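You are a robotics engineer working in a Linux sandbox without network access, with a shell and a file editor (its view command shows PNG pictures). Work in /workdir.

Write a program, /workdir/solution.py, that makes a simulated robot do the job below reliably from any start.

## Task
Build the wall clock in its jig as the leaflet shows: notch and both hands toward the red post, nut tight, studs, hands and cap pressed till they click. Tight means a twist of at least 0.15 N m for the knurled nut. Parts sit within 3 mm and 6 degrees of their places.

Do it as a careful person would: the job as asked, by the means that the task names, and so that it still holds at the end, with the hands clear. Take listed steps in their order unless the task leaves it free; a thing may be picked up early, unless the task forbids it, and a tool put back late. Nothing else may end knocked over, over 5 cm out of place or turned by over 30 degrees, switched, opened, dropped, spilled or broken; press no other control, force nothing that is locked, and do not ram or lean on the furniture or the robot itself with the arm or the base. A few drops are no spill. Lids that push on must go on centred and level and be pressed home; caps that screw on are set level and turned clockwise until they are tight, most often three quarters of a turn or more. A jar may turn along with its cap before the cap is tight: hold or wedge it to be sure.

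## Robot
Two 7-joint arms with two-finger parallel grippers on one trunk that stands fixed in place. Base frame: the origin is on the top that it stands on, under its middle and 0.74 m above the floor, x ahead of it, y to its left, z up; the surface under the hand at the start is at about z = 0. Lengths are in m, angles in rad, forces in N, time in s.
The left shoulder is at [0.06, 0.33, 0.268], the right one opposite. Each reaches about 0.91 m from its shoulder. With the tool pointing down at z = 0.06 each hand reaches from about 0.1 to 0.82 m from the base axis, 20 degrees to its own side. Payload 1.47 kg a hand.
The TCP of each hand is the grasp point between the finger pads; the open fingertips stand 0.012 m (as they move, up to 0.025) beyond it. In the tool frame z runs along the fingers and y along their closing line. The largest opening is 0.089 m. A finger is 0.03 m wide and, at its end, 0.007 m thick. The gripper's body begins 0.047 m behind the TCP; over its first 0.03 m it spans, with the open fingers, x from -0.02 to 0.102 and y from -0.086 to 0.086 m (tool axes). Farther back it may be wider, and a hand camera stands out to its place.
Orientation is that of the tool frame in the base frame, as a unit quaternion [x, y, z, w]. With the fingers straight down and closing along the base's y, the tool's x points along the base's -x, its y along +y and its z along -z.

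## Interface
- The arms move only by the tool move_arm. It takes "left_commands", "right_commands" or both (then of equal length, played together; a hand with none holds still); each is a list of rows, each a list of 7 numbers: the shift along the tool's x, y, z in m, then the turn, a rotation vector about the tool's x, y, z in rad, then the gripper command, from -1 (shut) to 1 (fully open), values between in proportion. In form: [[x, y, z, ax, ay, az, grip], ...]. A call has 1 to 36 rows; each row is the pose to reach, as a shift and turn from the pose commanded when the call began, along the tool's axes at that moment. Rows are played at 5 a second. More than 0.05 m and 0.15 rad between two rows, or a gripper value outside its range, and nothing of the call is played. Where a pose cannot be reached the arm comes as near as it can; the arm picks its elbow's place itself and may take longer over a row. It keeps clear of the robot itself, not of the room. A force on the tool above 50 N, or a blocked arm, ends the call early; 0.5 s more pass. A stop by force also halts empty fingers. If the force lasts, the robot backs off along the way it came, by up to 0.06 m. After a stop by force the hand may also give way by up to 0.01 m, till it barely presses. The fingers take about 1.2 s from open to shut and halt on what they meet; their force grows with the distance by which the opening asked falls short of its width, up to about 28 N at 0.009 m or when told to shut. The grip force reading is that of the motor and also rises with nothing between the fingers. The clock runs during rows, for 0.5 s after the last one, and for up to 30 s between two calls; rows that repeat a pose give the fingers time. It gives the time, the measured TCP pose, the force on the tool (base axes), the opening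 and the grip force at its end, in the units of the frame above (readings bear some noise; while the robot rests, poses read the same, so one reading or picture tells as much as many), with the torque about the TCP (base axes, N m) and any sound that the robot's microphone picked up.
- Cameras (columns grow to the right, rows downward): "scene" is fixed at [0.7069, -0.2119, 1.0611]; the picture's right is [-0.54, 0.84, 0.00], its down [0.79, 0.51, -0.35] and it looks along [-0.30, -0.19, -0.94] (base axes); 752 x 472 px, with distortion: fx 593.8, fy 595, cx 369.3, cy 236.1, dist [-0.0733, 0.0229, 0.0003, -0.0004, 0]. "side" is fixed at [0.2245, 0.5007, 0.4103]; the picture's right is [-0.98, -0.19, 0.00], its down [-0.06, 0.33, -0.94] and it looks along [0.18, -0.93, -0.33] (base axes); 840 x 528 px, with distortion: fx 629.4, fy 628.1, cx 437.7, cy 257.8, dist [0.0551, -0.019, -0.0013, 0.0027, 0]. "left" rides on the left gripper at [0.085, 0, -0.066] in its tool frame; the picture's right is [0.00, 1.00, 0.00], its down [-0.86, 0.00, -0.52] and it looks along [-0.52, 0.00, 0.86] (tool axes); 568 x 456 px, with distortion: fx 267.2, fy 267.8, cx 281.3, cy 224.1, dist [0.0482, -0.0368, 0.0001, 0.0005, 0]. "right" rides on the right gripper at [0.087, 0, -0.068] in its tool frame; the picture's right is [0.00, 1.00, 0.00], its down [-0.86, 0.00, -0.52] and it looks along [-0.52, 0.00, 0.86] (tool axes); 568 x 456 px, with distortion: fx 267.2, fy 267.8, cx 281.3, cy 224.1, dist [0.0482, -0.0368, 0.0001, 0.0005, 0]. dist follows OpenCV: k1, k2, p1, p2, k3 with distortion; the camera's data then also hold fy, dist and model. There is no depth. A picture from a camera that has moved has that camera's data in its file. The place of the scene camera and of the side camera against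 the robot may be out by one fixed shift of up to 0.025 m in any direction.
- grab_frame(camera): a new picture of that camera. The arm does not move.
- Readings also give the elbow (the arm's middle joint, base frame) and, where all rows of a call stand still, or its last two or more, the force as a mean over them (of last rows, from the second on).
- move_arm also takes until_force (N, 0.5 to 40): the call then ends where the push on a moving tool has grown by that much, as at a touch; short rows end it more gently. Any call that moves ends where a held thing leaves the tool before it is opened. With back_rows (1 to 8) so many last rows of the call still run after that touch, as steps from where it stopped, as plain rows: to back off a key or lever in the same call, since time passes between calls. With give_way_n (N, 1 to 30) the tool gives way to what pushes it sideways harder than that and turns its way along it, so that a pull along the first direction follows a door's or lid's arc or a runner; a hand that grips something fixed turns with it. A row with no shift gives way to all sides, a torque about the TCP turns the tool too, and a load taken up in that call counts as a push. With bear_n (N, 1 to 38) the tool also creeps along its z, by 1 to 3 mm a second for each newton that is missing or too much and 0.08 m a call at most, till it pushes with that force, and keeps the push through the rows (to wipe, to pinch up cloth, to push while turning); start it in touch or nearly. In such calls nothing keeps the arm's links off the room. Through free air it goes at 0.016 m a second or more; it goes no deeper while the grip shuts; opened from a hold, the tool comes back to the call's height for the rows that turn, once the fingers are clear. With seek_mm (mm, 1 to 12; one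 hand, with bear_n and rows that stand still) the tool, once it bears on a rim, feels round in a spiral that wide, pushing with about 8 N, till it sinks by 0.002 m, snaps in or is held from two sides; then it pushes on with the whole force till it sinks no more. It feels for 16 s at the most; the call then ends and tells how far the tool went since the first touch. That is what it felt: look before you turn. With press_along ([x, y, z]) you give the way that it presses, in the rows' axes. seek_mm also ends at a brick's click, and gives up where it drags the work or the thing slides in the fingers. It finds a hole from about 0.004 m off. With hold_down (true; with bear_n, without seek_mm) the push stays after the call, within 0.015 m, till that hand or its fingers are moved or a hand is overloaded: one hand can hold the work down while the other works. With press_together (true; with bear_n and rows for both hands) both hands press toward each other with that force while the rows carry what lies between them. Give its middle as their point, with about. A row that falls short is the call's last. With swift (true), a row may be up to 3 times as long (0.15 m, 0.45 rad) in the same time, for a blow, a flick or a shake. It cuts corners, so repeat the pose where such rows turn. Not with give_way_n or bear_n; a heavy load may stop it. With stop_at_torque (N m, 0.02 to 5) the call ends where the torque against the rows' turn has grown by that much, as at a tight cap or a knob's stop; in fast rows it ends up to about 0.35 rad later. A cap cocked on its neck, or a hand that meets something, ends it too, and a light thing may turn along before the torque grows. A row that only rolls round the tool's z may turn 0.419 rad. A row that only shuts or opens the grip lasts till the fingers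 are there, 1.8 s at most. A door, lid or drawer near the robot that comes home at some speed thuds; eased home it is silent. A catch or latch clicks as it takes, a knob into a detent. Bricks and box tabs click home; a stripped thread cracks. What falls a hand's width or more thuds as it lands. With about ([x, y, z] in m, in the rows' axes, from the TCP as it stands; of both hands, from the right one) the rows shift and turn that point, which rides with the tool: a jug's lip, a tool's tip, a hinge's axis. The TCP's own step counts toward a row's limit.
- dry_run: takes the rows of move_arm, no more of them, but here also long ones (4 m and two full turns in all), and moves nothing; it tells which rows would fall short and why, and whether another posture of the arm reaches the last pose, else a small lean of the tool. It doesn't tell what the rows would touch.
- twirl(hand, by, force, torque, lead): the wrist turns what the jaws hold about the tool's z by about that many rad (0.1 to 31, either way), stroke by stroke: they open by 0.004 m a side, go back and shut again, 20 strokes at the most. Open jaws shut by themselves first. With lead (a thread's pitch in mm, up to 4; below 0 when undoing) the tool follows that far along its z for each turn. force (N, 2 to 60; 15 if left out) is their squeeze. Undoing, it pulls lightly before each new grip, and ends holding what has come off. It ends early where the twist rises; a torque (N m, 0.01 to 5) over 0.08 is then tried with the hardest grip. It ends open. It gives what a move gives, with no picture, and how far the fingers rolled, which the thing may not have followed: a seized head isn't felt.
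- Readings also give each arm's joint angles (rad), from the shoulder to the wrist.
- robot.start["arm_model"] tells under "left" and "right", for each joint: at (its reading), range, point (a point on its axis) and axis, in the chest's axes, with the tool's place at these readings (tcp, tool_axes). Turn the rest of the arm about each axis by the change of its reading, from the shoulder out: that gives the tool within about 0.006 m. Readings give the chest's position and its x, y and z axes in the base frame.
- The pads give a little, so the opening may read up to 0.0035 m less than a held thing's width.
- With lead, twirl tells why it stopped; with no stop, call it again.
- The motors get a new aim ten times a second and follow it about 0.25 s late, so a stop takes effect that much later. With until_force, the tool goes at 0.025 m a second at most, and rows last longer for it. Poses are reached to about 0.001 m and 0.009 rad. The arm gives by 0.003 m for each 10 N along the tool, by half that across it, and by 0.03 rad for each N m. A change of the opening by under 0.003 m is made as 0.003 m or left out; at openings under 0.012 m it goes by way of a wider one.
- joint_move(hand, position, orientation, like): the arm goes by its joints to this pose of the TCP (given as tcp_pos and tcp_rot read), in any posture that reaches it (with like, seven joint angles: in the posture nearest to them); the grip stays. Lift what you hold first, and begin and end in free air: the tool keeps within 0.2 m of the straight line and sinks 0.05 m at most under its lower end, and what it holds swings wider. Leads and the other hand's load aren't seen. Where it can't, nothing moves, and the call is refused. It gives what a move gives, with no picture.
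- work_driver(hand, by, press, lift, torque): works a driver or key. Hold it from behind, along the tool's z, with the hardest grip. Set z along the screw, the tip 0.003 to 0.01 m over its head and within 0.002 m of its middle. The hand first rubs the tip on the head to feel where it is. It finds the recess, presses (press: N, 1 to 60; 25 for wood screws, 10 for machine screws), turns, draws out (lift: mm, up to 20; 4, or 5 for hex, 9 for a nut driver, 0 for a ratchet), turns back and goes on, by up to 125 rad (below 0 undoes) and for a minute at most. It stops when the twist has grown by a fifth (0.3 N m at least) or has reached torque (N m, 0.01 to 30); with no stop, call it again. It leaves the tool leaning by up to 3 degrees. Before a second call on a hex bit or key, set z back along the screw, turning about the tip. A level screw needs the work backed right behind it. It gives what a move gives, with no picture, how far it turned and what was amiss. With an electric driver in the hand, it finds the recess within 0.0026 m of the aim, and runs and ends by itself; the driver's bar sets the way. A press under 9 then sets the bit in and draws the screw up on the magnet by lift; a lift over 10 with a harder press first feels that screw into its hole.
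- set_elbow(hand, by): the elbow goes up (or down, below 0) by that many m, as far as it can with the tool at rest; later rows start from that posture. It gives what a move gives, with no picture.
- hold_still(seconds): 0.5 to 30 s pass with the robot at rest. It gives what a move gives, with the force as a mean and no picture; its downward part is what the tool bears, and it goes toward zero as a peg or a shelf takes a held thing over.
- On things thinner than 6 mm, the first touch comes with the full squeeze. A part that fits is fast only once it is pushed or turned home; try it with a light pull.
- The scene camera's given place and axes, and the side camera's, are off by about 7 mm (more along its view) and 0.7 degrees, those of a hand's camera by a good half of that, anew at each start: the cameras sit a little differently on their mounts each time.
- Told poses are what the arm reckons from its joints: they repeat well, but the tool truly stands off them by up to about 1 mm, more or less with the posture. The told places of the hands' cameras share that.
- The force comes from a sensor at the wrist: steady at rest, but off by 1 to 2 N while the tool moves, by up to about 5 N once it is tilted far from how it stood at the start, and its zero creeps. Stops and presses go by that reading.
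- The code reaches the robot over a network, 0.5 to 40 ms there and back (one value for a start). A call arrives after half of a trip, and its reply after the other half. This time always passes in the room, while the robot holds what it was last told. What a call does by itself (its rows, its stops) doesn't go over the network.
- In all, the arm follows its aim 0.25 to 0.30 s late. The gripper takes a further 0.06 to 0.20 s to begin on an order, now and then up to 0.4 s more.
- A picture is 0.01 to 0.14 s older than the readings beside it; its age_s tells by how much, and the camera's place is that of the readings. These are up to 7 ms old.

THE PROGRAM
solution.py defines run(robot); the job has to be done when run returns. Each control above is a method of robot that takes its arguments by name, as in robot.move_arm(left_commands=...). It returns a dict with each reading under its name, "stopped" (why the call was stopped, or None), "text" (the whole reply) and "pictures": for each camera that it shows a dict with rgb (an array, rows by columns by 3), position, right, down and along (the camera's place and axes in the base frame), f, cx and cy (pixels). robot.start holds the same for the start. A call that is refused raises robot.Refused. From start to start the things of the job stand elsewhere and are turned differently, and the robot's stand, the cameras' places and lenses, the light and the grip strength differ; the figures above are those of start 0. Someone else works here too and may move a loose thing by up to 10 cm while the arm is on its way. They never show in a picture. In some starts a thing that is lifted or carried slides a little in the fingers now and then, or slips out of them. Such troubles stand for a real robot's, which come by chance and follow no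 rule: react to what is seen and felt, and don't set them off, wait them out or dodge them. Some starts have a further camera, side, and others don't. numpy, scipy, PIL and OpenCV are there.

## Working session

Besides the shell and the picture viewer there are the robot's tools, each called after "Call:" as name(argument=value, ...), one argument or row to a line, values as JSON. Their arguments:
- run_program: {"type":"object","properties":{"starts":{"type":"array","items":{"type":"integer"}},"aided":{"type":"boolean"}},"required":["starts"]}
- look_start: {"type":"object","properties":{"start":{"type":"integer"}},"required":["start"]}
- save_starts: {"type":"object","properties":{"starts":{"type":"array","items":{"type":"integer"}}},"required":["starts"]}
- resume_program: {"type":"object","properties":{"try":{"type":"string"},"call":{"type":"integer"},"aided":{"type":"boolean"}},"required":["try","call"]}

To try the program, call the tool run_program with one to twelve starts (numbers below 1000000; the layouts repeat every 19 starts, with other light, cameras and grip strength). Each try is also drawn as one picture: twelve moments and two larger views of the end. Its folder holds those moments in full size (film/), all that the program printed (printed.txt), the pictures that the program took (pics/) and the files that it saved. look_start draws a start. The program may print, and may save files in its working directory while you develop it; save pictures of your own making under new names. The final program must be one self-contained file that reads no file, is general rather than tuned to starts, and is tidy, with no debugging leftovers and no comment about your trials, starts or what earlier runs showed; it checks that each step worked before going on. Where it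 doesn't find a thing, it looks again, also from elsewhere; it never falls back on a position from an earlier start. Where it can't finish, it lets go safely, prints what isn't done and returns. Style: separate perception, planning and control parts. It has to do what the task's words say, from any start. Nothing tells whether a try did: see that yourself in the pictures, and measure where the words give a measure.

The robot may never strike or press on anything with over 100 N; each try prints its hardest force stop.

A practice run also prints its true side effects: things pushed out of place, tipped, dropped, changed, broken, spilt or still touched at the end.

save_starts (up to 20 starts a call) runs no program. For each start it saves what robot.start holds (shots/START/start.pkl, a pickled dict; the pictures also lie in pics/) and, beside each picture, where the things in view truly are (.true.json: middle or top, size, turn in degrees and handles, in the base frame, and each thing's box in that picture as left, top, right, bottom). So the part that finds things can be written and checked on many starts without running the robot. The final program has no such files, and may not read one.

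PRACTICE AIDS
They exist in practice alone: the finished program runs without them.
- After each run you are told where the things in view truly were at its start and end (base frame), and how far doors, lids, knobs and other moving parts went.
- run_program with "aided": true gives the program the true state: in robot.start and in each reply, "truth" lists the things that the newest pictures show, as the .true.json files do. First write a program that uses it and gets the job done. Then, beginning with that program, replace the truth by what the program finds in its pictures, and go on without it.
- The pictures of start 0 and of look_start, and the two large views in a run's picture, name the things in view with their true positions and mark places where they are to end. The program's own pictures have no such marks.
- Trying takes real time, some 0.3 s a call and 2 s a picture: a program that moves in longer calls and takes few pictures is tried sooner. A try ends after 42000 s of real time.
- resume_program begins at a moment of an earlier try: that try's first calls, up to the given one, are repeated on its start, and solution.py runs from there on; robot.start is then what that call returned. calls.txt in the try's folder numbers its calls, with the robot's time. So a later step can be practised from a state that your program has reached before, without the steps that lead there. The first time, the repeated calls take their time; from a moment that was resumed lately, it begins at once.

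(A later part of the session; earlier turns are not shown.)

View /workdir/view/out.png

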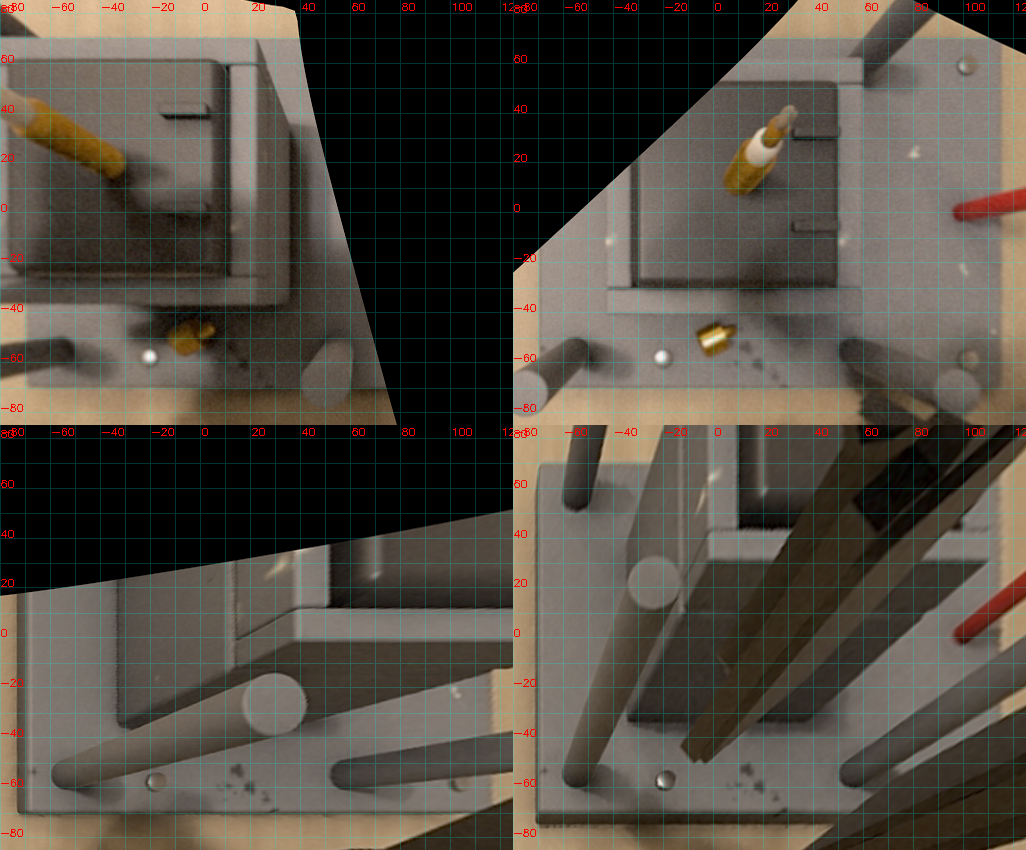

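```bash
cd /workdir && wc -l src/*.py && cat src/50_job.py
```

```text
   178 src/00_head.py
   185 src/10_models.py
   341 src/20_perception.py
   161 src/22_silhouettes.py
   192 src/24_search.py
   214 src/30_planning.py
   153 src/32_bench.py
   226 src/34_grasps.py
   188 src/40_control.py
   242 src/45_rig.py
   244 src/47_scout.py
   535 src/50_job.py
    43 src/60_debug.py
  2902 total


# ======================================================================================================================
# The job
# ======================================================================================================================

def find_jig(arms, pictures):
    """A first guess at the jig's pose. Where it doesn't show, the hands go up, turn and look again."""
    for attempt in range(5):
        found = []
        for camera, picture in pictures.items():
            view = View(picture, tool=arms[camera].pose if camera in arms else None)
            score, pose = search([view], JIG_MARKS, (-0.1, -0.85), (0.9, 0.85), np.arange(36) * np.pi / 18)[0]
            found.append((score + 0.2 * (camera in arms and score > 0.6), pose, view))
        score, pose, view = max(found, key=lambda result: result[0])
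        log('jig', score, pose[:2, 3], np.degrees(yaw_of(pose)))  #DBG
        if score > 0.6:
            return search([view], JIG_MARKS, (-0.02, -0.02), (0.02, 0.02), np.radians(np.arange(-9, 10)), pose, 0.002)[0][1]
        for arm in arms.values():
            outward = np.sign(arm.kinematics.shoulder[1])
            arm.move(turned(shifted(arm.aim, 0.03 * Z), arm.aim[:3, 3], 0.6 * outward * Z), until_force=8)
            arm.wait()
        pictures = {camera: arms["left"].picture(camera) for camera in pictures}
    raise Trouble("the jig was not found")


def park(idle, working, bench):
    """Takes the idle arm out of the way and enters it on the bench's map."""
    shoulder = idle.kinematics.shoulder
    centres, radii = working.kinematics.balls(working.posture, gripper_balls(FULL_OPENING)[-12:])
    bench.other_arm = [Ball(centre, radius + 0.02) for centre, radius in zip(centres[0], radii)]
    bench.other_arm.append(Box.spanning(bench.jig, (0.41, -2, 0), (1, 2, 2)))  # the jig's turn is not yet well known
    poses = [hand_down(shoulder * (1, 1, 0) + 0.21 * heading(yaw) + 0.55 * Z, yaw + np.pi + turn)
             for yaw in np.radians(np.arange(-90, 91, 10)) for turn in (-0.8, 0.0, 0.8)]
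    gaps = np.array([np.linalg.norm(pose[:3, 3] - place(bench.jig, (0, -0.25, 0.3))) for pose in poses])
    Rig(idle, bench).go([[pose] for pose in poses], 0.02, 3 * np.maximum(0.65 - gaps, 0))
    centres, radii = idle.kinematics.balls(idle.posture, np.array([(0, 0, z, 0.11) for z in (-0.05, -0.15, -0.25)]))
    bench.other_arm = [Ball(*ball) for ball in zip(centres[0], radii)] + [Column(shoulder, 0.1, 0, 0.37)]
    working.reply = idle.reply


class Job:
    """The steps of the leaflet. Each raises Trouble if it has not worked, and may then be tried again."""

    HOVER = SHAFT_TIP + 0.022  # height of a part's underside while it is lined up with the shaft
    TIGHT = 0.22  # N m

    def __init__(self, robot):
        self.robot = robot
        self.arm = self.bench = self.rig = self.scout = None
        self.entry = None  # the hole into which the level hand has last set a stud
        self.faults = []

    def steps(self):
        return [("finding the jig and the parts", self.get_bearings),
                ("making room", self.make_room),
                ("measuring the shaft", lambda: self.scout.sight_shaft(MOVEMENT_TOP + 0.003)),
                ("the hanger", lambda: self.mount_flat(HANGER)),
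                ("the rubber washer", lambda: self.mount_flat(RUBBER)),
                ("the clock face", self.mount_face),
                ("the brass washer", lambda: self.mount_flat(BRASS)),
                ("putting the nut on", lambda: self.lay_on(NUT)),
                ("tightening the nut", self.tighten_nut),
                *[(f"hour stud {number}", partial(self.mount_stud, number)) for number in range(1, 5)],
                ("the hour hand", lambda: self.mount_hand(HOUR)),
                ("the minute hand", lambda: self.mount_hand(MINUTE)),
                ("the cap", self.mount_cap)]

    # Preparing

    def get_bearings(self):
        """Finds the jig, picks the arm that works, calibrates its camera and finds the other things."""
        if self.arm is None:
            arms = {side: Arm(self.robot, side) for side in ("left", "right")}
            self.bench = bench = Bench(find_jig(arms, self.robot.start["pictures"]))
            self.arm, idle = sorted(arms.values(), key=lambda arm: np.linalg.norm(arm.kinematics.shoulder - bench.jig[:3, 3]))
            self.rig = Rig(self.arm, bench)
            self.scout = Scout(self.rig)
            _watch_over(self)  #DBG
            park(idle, self.arm, bench)
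            self.arm.set_opening(0.03)
        self.scout.take_stock(self.scout.calibrate())

    def make_room(self):
        """Moves the loose parts away that the hand would run into, or that the mounted face would cover."""
        bench = self.bench
        pinch = self.choose_pinch()
        passes = [(tool, Pinch.OPENING) for tool in pinch.chain(bench.face, bench.face_seat)]
        passes += [(grasp.tool, grasp.width + grasp.gap) for part, pose in bench.waiting.items()
                   for grasp in part_grasps(part, pose, bench.things(part))[:2]]
        bench.reserve(passes)
        tries = {}
        for _ in range(16):
            items = [item for item in bench.loose if bench.in_the_way(item) and tries.get(item, 0) < 2]
            if not items:
                return
            item = min(items, key=lambda item: tries.get(item, 0))
            tries[item] = tries.get(item, 0) + 1
            try:
                if self.still_there(item) and bench.in_the_way(item):
                    self.lay_aside(item)
            except Trouble as trouble:
                log('TROUBLE making room', trouble)  #DBG
                self.recover()

    def choose_pinch(self):
        """The best way to take the face to the jig. If there is none, the face is first turned on its stand."""
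        rig, bench = self.rig, self.bench

        def rate(chains):
            return rig.rate(chains, 0.002, Pinch.OPENING, bench.room() + bench.things(bench.face) + bench.other_arm)[0]

        pinches = [Pinch(angle, side) for angle in np.radians(np.arange(20, 341, 5)) for side in (1, -1)]
        pinches = [pinches[index] for index in np.flatnonzero(np.isfinite(rate([pinch.ending(bench.face_seat) for pinch in pinches])))]
        for _ in range(4):
            self.scout.measure_face()
            chains = [pinch.chain(bench.face, bench.face_seat) for pinch in pinches]
            costs = rate(chains)
            if np.isfinite(costs).any():
                costs += [2.0 * bench.crowding(chain, Pinch.OPENING) for chain in chains]
                log('pinch', np.degrees(pinches[np.argmin(costs)].angle), pinches[np.argmin(costs)].side, np.sort(costs)[:5])  #DBG
                return pinches[np.argmin(costs)]
            turns = np.radians([20, -20, 30, -30, 40, -40, 55, -55, 75, -75, 110, -110, 150, -150])
            counts = np.array([np.isfinite(rate([pinch.chain(bench.face @ flat_pose(0, 0, turn), bench.face_seat)
                                                 for pinch in pinches])).sum() for turn in turns])
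            log('turn', counts)  #DBG
            if not counts.any():
                break
            self.turn_face([np.clip(turns[index], -1, 1) for index in np.argsort(np.abs(turns) - counts) if counts[index]])
        raise Trouble("the arm cannot take the face by its rim")

    def turn_face(self, angles):
        """Turns the face on its stand, with a finger in its notch, by one of these angles; earlier ones are preferred."""
        arm, face = self.arm, self.bench.face
        arm.set_opening(0.05)
        ways = list(itertools.product(angles, (1, -1), (0, np.pi), (0.0, 0.3, -0.3)))
        chains = [[notch_hook(face, share * angle, height, *way) for share, height in ((0, 0.02), (0.5, 0.007), (1, 0.007))]
                  for angle, *way in ways]
        bias = np.array([0.3 * angles.index(angle) + 8 * abs(lean) for angle, _, _, lean in ways])
        angle, *way = ways[self.rig.reach(chains, "the notch of the face", margin=0.002, bias=bias)]
        arm.move(notch_hook(face, 0, 0.004, *way), until_force=5)
        if arm.move(notch_hook(face, 0, -0.007, *way), stride=0.002, until_force=3):
            arm.play([notch_hook(face, share * angle, -0.007, *way) for share in np.linspace(0, 1, 18)[1:]])
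        arm.shift(0.035 * Z)

    # Loose parts

    def still_there(self, item):
        """Measures a loose part; if it has gone, finds it again and tells that it had."""
        if self.scout.inspect(item):
            return True
        self.scout.lose(item)
        self.scout.look_for(item.body, item.centre)
        return False

    def take_item(self, item, grasps, margin):
        """Takes a loose part in the best of the grasps and tells whether the arm could reach any."""
        rig, bench = self.rig, self.bench
        approached = rig.approach(grasps, item, margin) if grasps else None
        if approached is None:
            return False
        grasp, views = approached
        pose, mismatch = relocate_item(views, item, rig.screens() + bench.neighbours(item)) or (item.pose, 0.0)
        log('relocate', mm((pose - item.pose)[:3, 3]), np.degrees(turn_of(pose @ inverse(item.pose))), mismatch)  #DBG
        _tell(rig, item.body, pose)  #DBG
        if mismatch > 1.5 * MISMATCH_LIMIT:
            raise Trouble(f"the {item.body.name} has moved")
        try:
            rig.take(grasp.following(item.pose, pose), item.body, pose)
        finally:
            if rig.has_taken:
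                bench.loose.remove(item)
        return True

    def lay_aside(self, item):
        """Puts a loose part down at an open spot, in the way in which it has to be taken to be mounted."""
        rig, bench = self.rig, self.bench
        solids = bench.obstacles(item) + self.arm.planner.no_hand_zone
        if not any(self.take_item(item, shifting_grasps(item, bench.level_under(item), gap, solids), 0.0) for gap in (0.008, 0.004, 0.002)):
            raise Trouble(f"the fingers cannot get at a {item.body.name}")
        self.put_away()

    def put_away(self):
        rig, bench, body = self.rig, self.bench, self.rig.load.thing
        rig.rise(0.06)
        spots = bench.free_spots(rig.load_pose[:3, 3], self.arm.kinematics.shoulder)[:40:4]
        options = [(flat_pose(*spot[:2], yaw) @ tool, rank + 0.1 * order) for order, spot in enumerate(spots) for yaw in ALL_ROUND[::2]
                   for rank, tool in enumerate(setting_down(body, rig.load.held))]
        pose = rig.set_down([tool for tool, _ in options], bias=np.array([bias for _, bias in options]))
        bench.loose.append(Item(body, pose))

    def fetch(self, body):
        """Gets a loose part into the hand, in a grasp in which it can be mounted."""
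        bench = self.bench
        for _ in range(5):
            if not any(item.body is body for item in bench.loose):
                self.scout.look_for(body)
            item = max((item for item in bench.loose if item.body is body), key=lambda item: -item.attempts + bench.elbow_room(item))
            item.attempts += 1
            if not self.still_there(item):
                continue
            if self.take_item(item, mounting_grasps(item, bench.level_under(item)), 0.002):
                self.rig.rise(0.06)
                return
            self.lay_aside(item)
        raise Trouble(f"no {body.name} could be taken")

    # Parts that go on the shaft

    def take_part(self, part):
        """Gets a flat part into the hand from where it waits."""
        rig, bench = self.rig, self.bench
        if part not in bench.waiting:
            raise Trouble(f"the {part.name} is lost")
        guess = bench.waiting[part]
        grasps = part_grasps(part, guess, bench.obstacles(part))
        later = [min(rig.rate(self.shaft_chains(part, inverse(grasp.tool) @ guess)[::3], 0.0, grasp.width)[0]) for grasp in grasps[:14]]
        approached = rig.approach(grasps[:14], part, -0.001, np.array(later))
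        if approached is None:
            raise Trouble(f"the arm found no way to the {part.name}")
        grasp, views = approached
        pose, support = fit_outline(views, part_outline(part), guess, (), (0.003, 0.003, 0.001, 1e-6, 1e-6, 0.04 if part.blade else 1e-6), 7)
        log('part', part.name, mm(place(inverse(guess), pose[:3, 3])), np.degrees(yaw_of(inverse(guess) @ pose)), support, 'lean', np.degrees(np.arccos(-grasp.tool[2, 2])))  #DBG
        _tell(rig, part, pose)  #DBG
        if support < 0.5:
            rig.rise(0.1)
            self.scout.enter_board(self.scout.survey())
            raise Trouble(f"the {part.name} is not in its place on the board")
        if bench.dial is None:
            self.scout.align_scene_camera()
        try:
            rig.take(grasp.following(guess, pose), part, pose, squeeze=0.0185 if part is RUBBER else 0.0)
        finally:
            if rig.has_taken:
                del bench.waiting[part]
        rig.rise(0.07)

    def shaft_chains(self, part, held):
        """The ways for the tool to bring a part, held like this, down over the shaft."""
        return [[self.bench.shaft @ flat_pose(0, 0, turn, z) @ inverse(held) for z in (self.HOVER, SHAFT_TIP + 0.008)]
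                for turn in ([0.0] if part.blade else ALL_ROUND)]

    def thread(self, part):
        """Lowers the part in the hand over the shaft, and gives the wrist's reading from before it touched."""
        rig, bench = self.rig, self.bench
        turn = ALL_ROUND[rig.reach(self.shaft_chains(part, rig.load.held), "the shaft", margin=0.002)]
        rig.view('held'); _tell(rig, part, rig.load_pose)  #DBG
        search = HoleSearch(shaft_barriers(part.hole, part.seat), (0.0005, 0.0005, 0.0))
        self.arm.wait(0.5)
        unloaded = self.arm.wrench
        rig.insert(bench.shaft @ flat_pose(0, 0, turn, part.seat), search, SHAFT_TIP + 0.003, seek=part is not HANGER)
        return unloaded

    def aim_hand(self):
        """Turns the clock hand in the fingers about the shaft until it is seen to point straight; tells whether it does."""
        rig, arm = self.rig, self.arm
        for _ in range(3):
            if not self.scout.sight_held_hand():
                return False
            skew = yaw_of(inverse(self.bench.shaft) @ rig.load_pose)
            if abs(skew) < np.radians(1.5):
                return True
            arm.move(turned(arm.aim, rig.load_pose[:3, 3], -skew * Z), swing=0.04, rest=1)
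        return False

    def lay_on(self, part):
        """Brings a part onto the shaft, unless it is there already."""
        if part not in self.bench.stack:
            if part in BODIES:
                self.fetch(BODIES[part])
            else:
                self.take_part(part)
            unloaded = self.thread(part)
            if part in (HOUR, MINUTE) and self.aim_hand():
                self.arm.press(unloaded, 0.0035)
            self.rig.release(0.012 if part is NUT else 0.006)
            self.bench.stack.append(part)

    def check_on_shaft(self, part):
        """Makes sure by sight that a part lies on its seat, and tells by how much it is turned there."""
        self.rig.rise(SHAFT_TIP + 0.015)
        error, support = self.scout.measure_seated(part)
        if support < 0.3 or np.linalg.norm(error[:2, 3]) > 0.003:
            raise Trouble(f"the {part.name} does not lie on its seat")
        return yaw_of(error)

    def mount_flat(self, part):
        self.lay_on(part)
        if abs(self.straighten(part, np.radians(2.5))) > SKEW_LIMIT:
            raise Trouble(f"the {part.name} does not point to the red post")

    def straighten(self, part, wanted):
        """Turns a part that lies loose on the shaft toward the red post, and tells by how much it is still off."""
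        for _ in range(3):
            error = self.check_on_shaft(part)
            if abs(error) < wanted:
                return error
            self.turn_on_shaft(part, error)
        return self.check_on_shaft(part)

    def turn_on_shaft(self, part, error):
        """Takes hold of a part that lies askew on its seat, and turns it straight."""
        rig, arm, seat = self.rig, self.arm, self.bench.seat(part)
        hub = make_pose((part.grips[0], 0, max(part.tips, 0.0) + 0.002))
        ways = [[seat @ flat_pose(0, 0, turn) @ hub @ fingers_at(np.zeros(3), yaw) for turn in (error, 0.0)] for yaw in (0, np.pi)]
        arm.set_opening(2 * part.radius + 0.008)
        askew, straight = ways[rig.reach([[shifted(way[0], 0.05 * Z)] for way in ways], f"the {part.name}")]
        arm.settle(shifted(askew, 0.025 * Z), 0.005 * Z, 0.0004)
        arm.touch(-0.025 * Z, stride=0.002)
        arm.set_opening(0)
        arm.move(shifted(straight, (arm.aim - askew)[2, 3] * Z), swing=0.05, about=place(inverse(askew), seat[:3, 3]), stop_at_torque=0.15)
        arm.set_opening(2 * part.radius + 0.006)

    def mount_face(self):
        rig, arm, bench = self.rig, self.arm, self.bench
        pinch = self.choose_pinch()
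        self.scout.align_scene_camera()
        face, seat = bench.face, bench.face_seat
        arm.set_opening(Pinch.OPENING)
        chain = pinch.chain(face, seat)
        rig.reach([chain], "the rim of the face", margin=0.002, solids=bench.obstacles(face))
        arm.move(pinch.scoop(face, 0), stride=0.003, until_force=4)
        if np.linalg.norm((arm.pose - pinch.scoop(face, 0))[:3, 3]) > 0.005:
            arm.move(chain[0])
            raise Trouble("the fingers ran into the rim of the face")
        arm.play([pinch.scoop(face, share) for share in np.linspace(0, 1, 13)[1:]])
        arm.set_opening(0)
        arm.wait(0.5)
        if not 0.002 < arm.opening < 0.008:
            arm.set_opening(Pinch.OPENING)
            arm.play([pinch.scoop(face, share) for share in np.linspace(1, 0, 13)[1:]])
            arm.move(chain[0])
            raise Trouble("the fingers missed the rim of the face")
        arm.lost_load = False
        rig.load = Load(FACE, inverse(pinch.tool(np.eye(4))) @ make_pose(-FACE_THICKNESS * Z), arm.opening, arm.pose)
        arm.move(chain[3], stride=0.012, swing=0.04)
        rig.check_load()
        arm.move(chain[5], stride=0.02, swing=0.06, about=rig.load.held[:3, 3])
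        rig.check_load()
        self.scout.sight_held_face()
        barriers = shaft_barriers(FACE.hole, FACE.seat) + [(RED_POST_TOP + 0.001, RED_POST[0], NOTCH_HALF_WIDTH - RED_POST_RADIUS)]
        rig.insert(seat, HoleSearch(barriers, (0.0008, 0.0008, 0.007), 0.007), SHAFT_TIP + 0.004, force=1.5, tries=16)
        rig.release()
        arm.move(arm.aim @ make_pose(-0.026 * Z), stride=0.005)
        arm.shift(0.07 * Z)
        bench.face, bench.reserved, bench.dial = None, [], shifted(seat, FACE_THICKNESS * Z)
        self.check_face()

    def check_face(self):
        bench = self.bench
        dial, support = self.scout.measure_dial(self.rig.look_twice(bench.jig[:3, 3] + 0.11 * Z, 0.18, (1.3, 1.1), name='dial'))
        _tell(self.rig, 'face', dial)  #DBG
        error = inverse(shifted(bench.face_seat, FACE_THICKNESS * Z)) @ dial
        if support < 0.5 or np.linalg.norm(error[:3, 3]) > 0.0035 or np.linalg.norm(turn_of(error)) > 0.05:
            raise Trouble("the face does not lie on its seat")
        bench.dial = flat_pose(*dial[:2, 3], yaw_of(dial), bench.dial[2, 3])

    def straddle_nut(self):
        """Brings the open fingers round the nut, just above the face; twirling lets the hand drift."""
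        arm, point = self.arm, self.bench.shaft[:3, 3] + (self.bench.dial[2, 3] + 0.003) * Z
        if arm.opening < NUT_BODY.width + 0.008:
            arm.set_opening(NUT_BODY.width + 0.012)
        tool = fingers_at(point, yaw_of(arm.pose))
        if np.linalg.norm((arm.pose - tool)[:3, 3]) > 0.01:
            tools = [fingers_at(point, yaw) for yaw in ALL_ROUND]
            tool = tools[self.rig.reach([[shifted(tool, 0.04 * Z), shifted(tool, 0.002 * Z)] for tool in tools], "the nut", margin=0.001)]
        arm.move(tool, until_force=5)

    def tighten_nut(self):
        """Runs the nut down until the twist rises, and tries it once more with the wrist."""
        arm = self.arm
        for _ in range(12):
            self.straddle_nut()
            arm.call("twirl", None, hand=arm.side, by=9, torque=self.TIGHT)
            if arm.reply["stopped"] and "twist" in arm.reply["stopped"]:
                arm.set_opening(0)
                arm.wait(0.5)
                gripped, before = abs(arm.opening - NUT_BODY.width) < 0.004, arm.pose
                stopped = arm.play(arm.line(arm.aim @ make_pose(turn=0.25 * Z), swing=0.015), stop_at_torque=0.19)["stopped"]
                log('nut check', gripped, stopped, np.degrees(turn_of(inverse(before) @ arm.pose)), arm.reading('wrist_torque'))  #DBG
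                arm.set_opening(NUT_BODY.width + 0.01)
                if gripped and stopped:
                    self.check_on_shaft(NUT)
                    self.check_face()
                    return
        raise Trouble("the nut did not get tight")

    def mount_hand(self, part):
        """A hand is pressed home while the fingers keep it straight; if it slides in them, it is pressed from above."""
        self.lay_on(part)
        if not self.has_clicked:
            self.straighten(part, np.radians(1.5))
            self.press_on_shaft(part, 0.008)
        if abs(self.check_on_shaft(part)) > SKEW_LIMIT:
            self.faults.append(f"the {part.name} does not point to the red post")

    def mount_cap(self):
        self.lay_on(CAP)
        self.check_on_shaft(CAP)
        self.press_on_shaft(CAP, 0.0)
        self.check_on_shaft(CAP)

    def press_on_shaft(self, part, opening):
        top = self.bench.shaft[:3, 3] + (part.seat + part.height + 0.001) * Z
        tools = [hand_down(top + fingertip(opening) * Z, yaw) for yaw in yaw_of(self.arm.aim) + ALL_ROUND]
        self.click(f"the {part.name}", tools, opening, top)

    @property
    def has_clicked(self):
        """Whether a click has been heard since the latest part was taken."""
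        return self.arm.snaps > self.rig.snaps_at_take

    def click(self, name, tools, opening, point, share=0.0):
        """Presses a part until it clicks, unless it has clicked on its way in."""
        if not any(self.has_clicked or self.rig.press_home(tools, opening, point, more * share) for more in (1.0, 1.2, 1.35)):
            self.faults.append(f"{name} did not click")
            log('UNCLICKED', name)  #DBG

    # Studs. They lie on their sides, so a level hand sets them in; it reaches only some holes, and a hand
    # from above takes them on from there.

    def mount_stud(self, count):
        """Gets the studs in the face up to this count."""
        bench = self.bench
        if len(bench.studs) < count:
            self.enter_stud()
        if bench.studs[-1] == self.entry and count < 4:
            self.move_stud()
        self.press_stud(bench.studs[-1])
        self.rig.view('pressed'); _tell(self.rig, STUD_BODY, bench.hole(bench.studs[-1]))  #DBG

    def enter_stud(self):
        """Sets a loose stud into the open hole that a level hand reaches best."""
        rig, bench = self.rig, self.bench
        self.fetch(STUD_BODY)
        held = rig.load.held
        rig.load.held = held @ flat_pose(0, 0, np.pi * (held[2, 0] > 0))
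        rig.view('held'); _tell(rig, STUD_BODY, rig.load_pose)  #DBG
        ways = list(itertools.product(bench.open_holes, np.radians(np.arange(-72, 73, 12))))
        chains = [[bench.hole(*way) @ make_pose((back, 0, height)) @ inverse(rig.load.held)
                   for back, height in ((0.03, 0.022), (0, 0.02), (0, 0.004))] for way in ways]
        self.entry, turn = ways[rig.reach(chains, "a hole for a stud", margin=0.001)]
        dial, support = self.scout.measure_dial([rig.view('aim')])
        _tell(rig, STUD_BODY, rig.load_pose)  #DBG
        shift = place(dial, STUD_HOLES[self.entry]) - bench.hole(self.entry)[:3, 3] if support > 0.5 else np.zeros(3)
        self.arm.move(shifted(bench.hole(self.entry, turn), 0.017 * Z) @ inverse(rig.load.held))
        self.set_stud(self.entry, shifted(bench.hole(self.entry, turn), shift), 0.0006)

    def press_stud(self, index):
        """The studs lie beyond the posts that bear the face, so one finger holds the face down while the other presses."""
        height, span = STUD_BODY.height + 0.0008, FULL_OPENING + FINGER_THICKNESS
        top = self.bench.hole(index) @ make_pose(height * Z)
        chords = [top @ flat_pose(0, 0, skew) @ make_pose(turn=-height / span * Y) for skew in (-0.44, 0.44)]
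        tools = [chord @ hand_down((-FULL_OPENING / 2 - 0.001, 0, fingertip(FULL_OPENING)), side * np.pi / 2)
                 for chord in chords for side in (1, -1)]
        self.click(f"the stud at {3 * (4 - index)} o'clock", tools, FULL_OPENING, top[:3, 3], 0.52)

    def set_stud(self, index, seat, spread):
        search = HoleSearch([(seat[2, 3] + STUD_PIN, 0.0, 0.0008)], (spread, spread, 0.0))
        self.rig.insert(seat, search, seat[2, 3] + STUD_PIN + 0.003)
        self.rig.release()
        self.bench.studs.append(index)
        self.arm.shift(0.03 * Z)
        if not self.scout.sees_stud(index):
            self.bench.studs.pop()
            self.rig.dropped = STUD_BODY, seat[:3, 3]
            raise Trouble("a stud did not stay in its hole")

    def move_stud(self):
        """Takes the latest stud from above out of its hole and sets it into another."""
        rig, arm, bench = self.rig, self.arm, self.bench
        source, target = bench.studs[-1], bench.open_holes[0]
        pose, way = shifted(bench.hole(source), 0.001 * Z), (bench.hole(target) - bench.hole(source))[:3, 3]
        grasps = [Grasp(fingers_at(pose[:3, 3] + 0.002 * Z, yaw), STUD_BODY.width, 0.012, spare=None) for yaw in ALL_ROUND + yaw_of(pose)]
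        arm.set_opening(grasps[0].width + grasps[0].gap)
        chains = [[grasp.back(0.04), shifted(grasp.back(0.045), way), shifted(grasp.back(0.001), way)] for grasp in grasps]
        grasp = grasps[rig.reach(chains, "a stud in the face", margin=0.001)]
        rig.view('station'); _tell(rig, STUD_BODY, pose)  #DBG
        try:
            rig.take(grasp, STUD_BODY, pose)
        finally:
            if rig.has_taken:
                bench.studs.pop()
        rig.rise(SHAFT_TIP + 0.016)
        arm.shift(way)
        rig.check_load()
        self.set_stud(target, shifted(pose, way - 0.001 * Z), 0.0004)

    # The whole

    def recover(self):
        """After a step has failed: puts down what the hand holds, and lifts the hand clear."""
        rig = self.rig
        if rig is None:
            return
        rig.rise(SHAFT_TIP + 0.025)
        if rig.dropped is not None:
            (thing, point), rig.dropped = rig.dropped, None
            log('DROPPED', thing.name, 'at', mm(place(inverse(self.bench.jig), point)))  #DBG
            self.arm.wait(2); self.arm.set_opening(0.03); rig.look_twice(point * (1, 1, 0) + 0.04 * Z, 0.24, (1.35, 1.1), name='dropped'); _tell(rig, thing, make_pose(point))  #DBG
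            if isinstance(thing, Body):
                self.scout.missing.append(thing)
                self.scout.look_for(thing, point)
        if rig.load is not None and isinstance(rig.load.thing, Body):
            self.put_away()
        elif rig.load is not None:
            part, origin = rig.load.thing, rig.load.origin
            self.bench.waiting[part] = rig.set_down([origin])
        rig.rise(SHAFT_TIP + 0.025)

    def build(self):
        """Does the steps in turn, and tells what is not done."""
        steps = self.steps()
        for number, (name, step) in enumerate(steps):
            if number < _LOG.get('from', 0): continue  #DBG
            _save(self, number, name)  #DBG
            for attempt in range(4):
                try:
                    step()
                    break
                except Exception as trouble:  # whatever went wrong, the hand has to let go safely
                    log('TROUBLE', name, trouble, '' if isinstance(trouble, Trouble) else traceback.format_exc())  #DBG
                    if _LOG.get('strict'): raise  #DBG
                    with suppress(Trouble, self.robot.Refused):
                        self.recover()
                    if attempt == 2 and number > 0 and name != 'the clock face': log('SKIPPED', name); print('SKIPPED', name, trouble); break  #DBG
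                    if attempt == 3:
                        return self.faults + [f"{name}: {trouble}"] + [later for later, _ in steps[number + 1:]]
        self.rig.rise(0.2)
        return self.faults


def run(robot):
    for shortfall in Job(robot).build():
        print("Not done:", shortfall)
```

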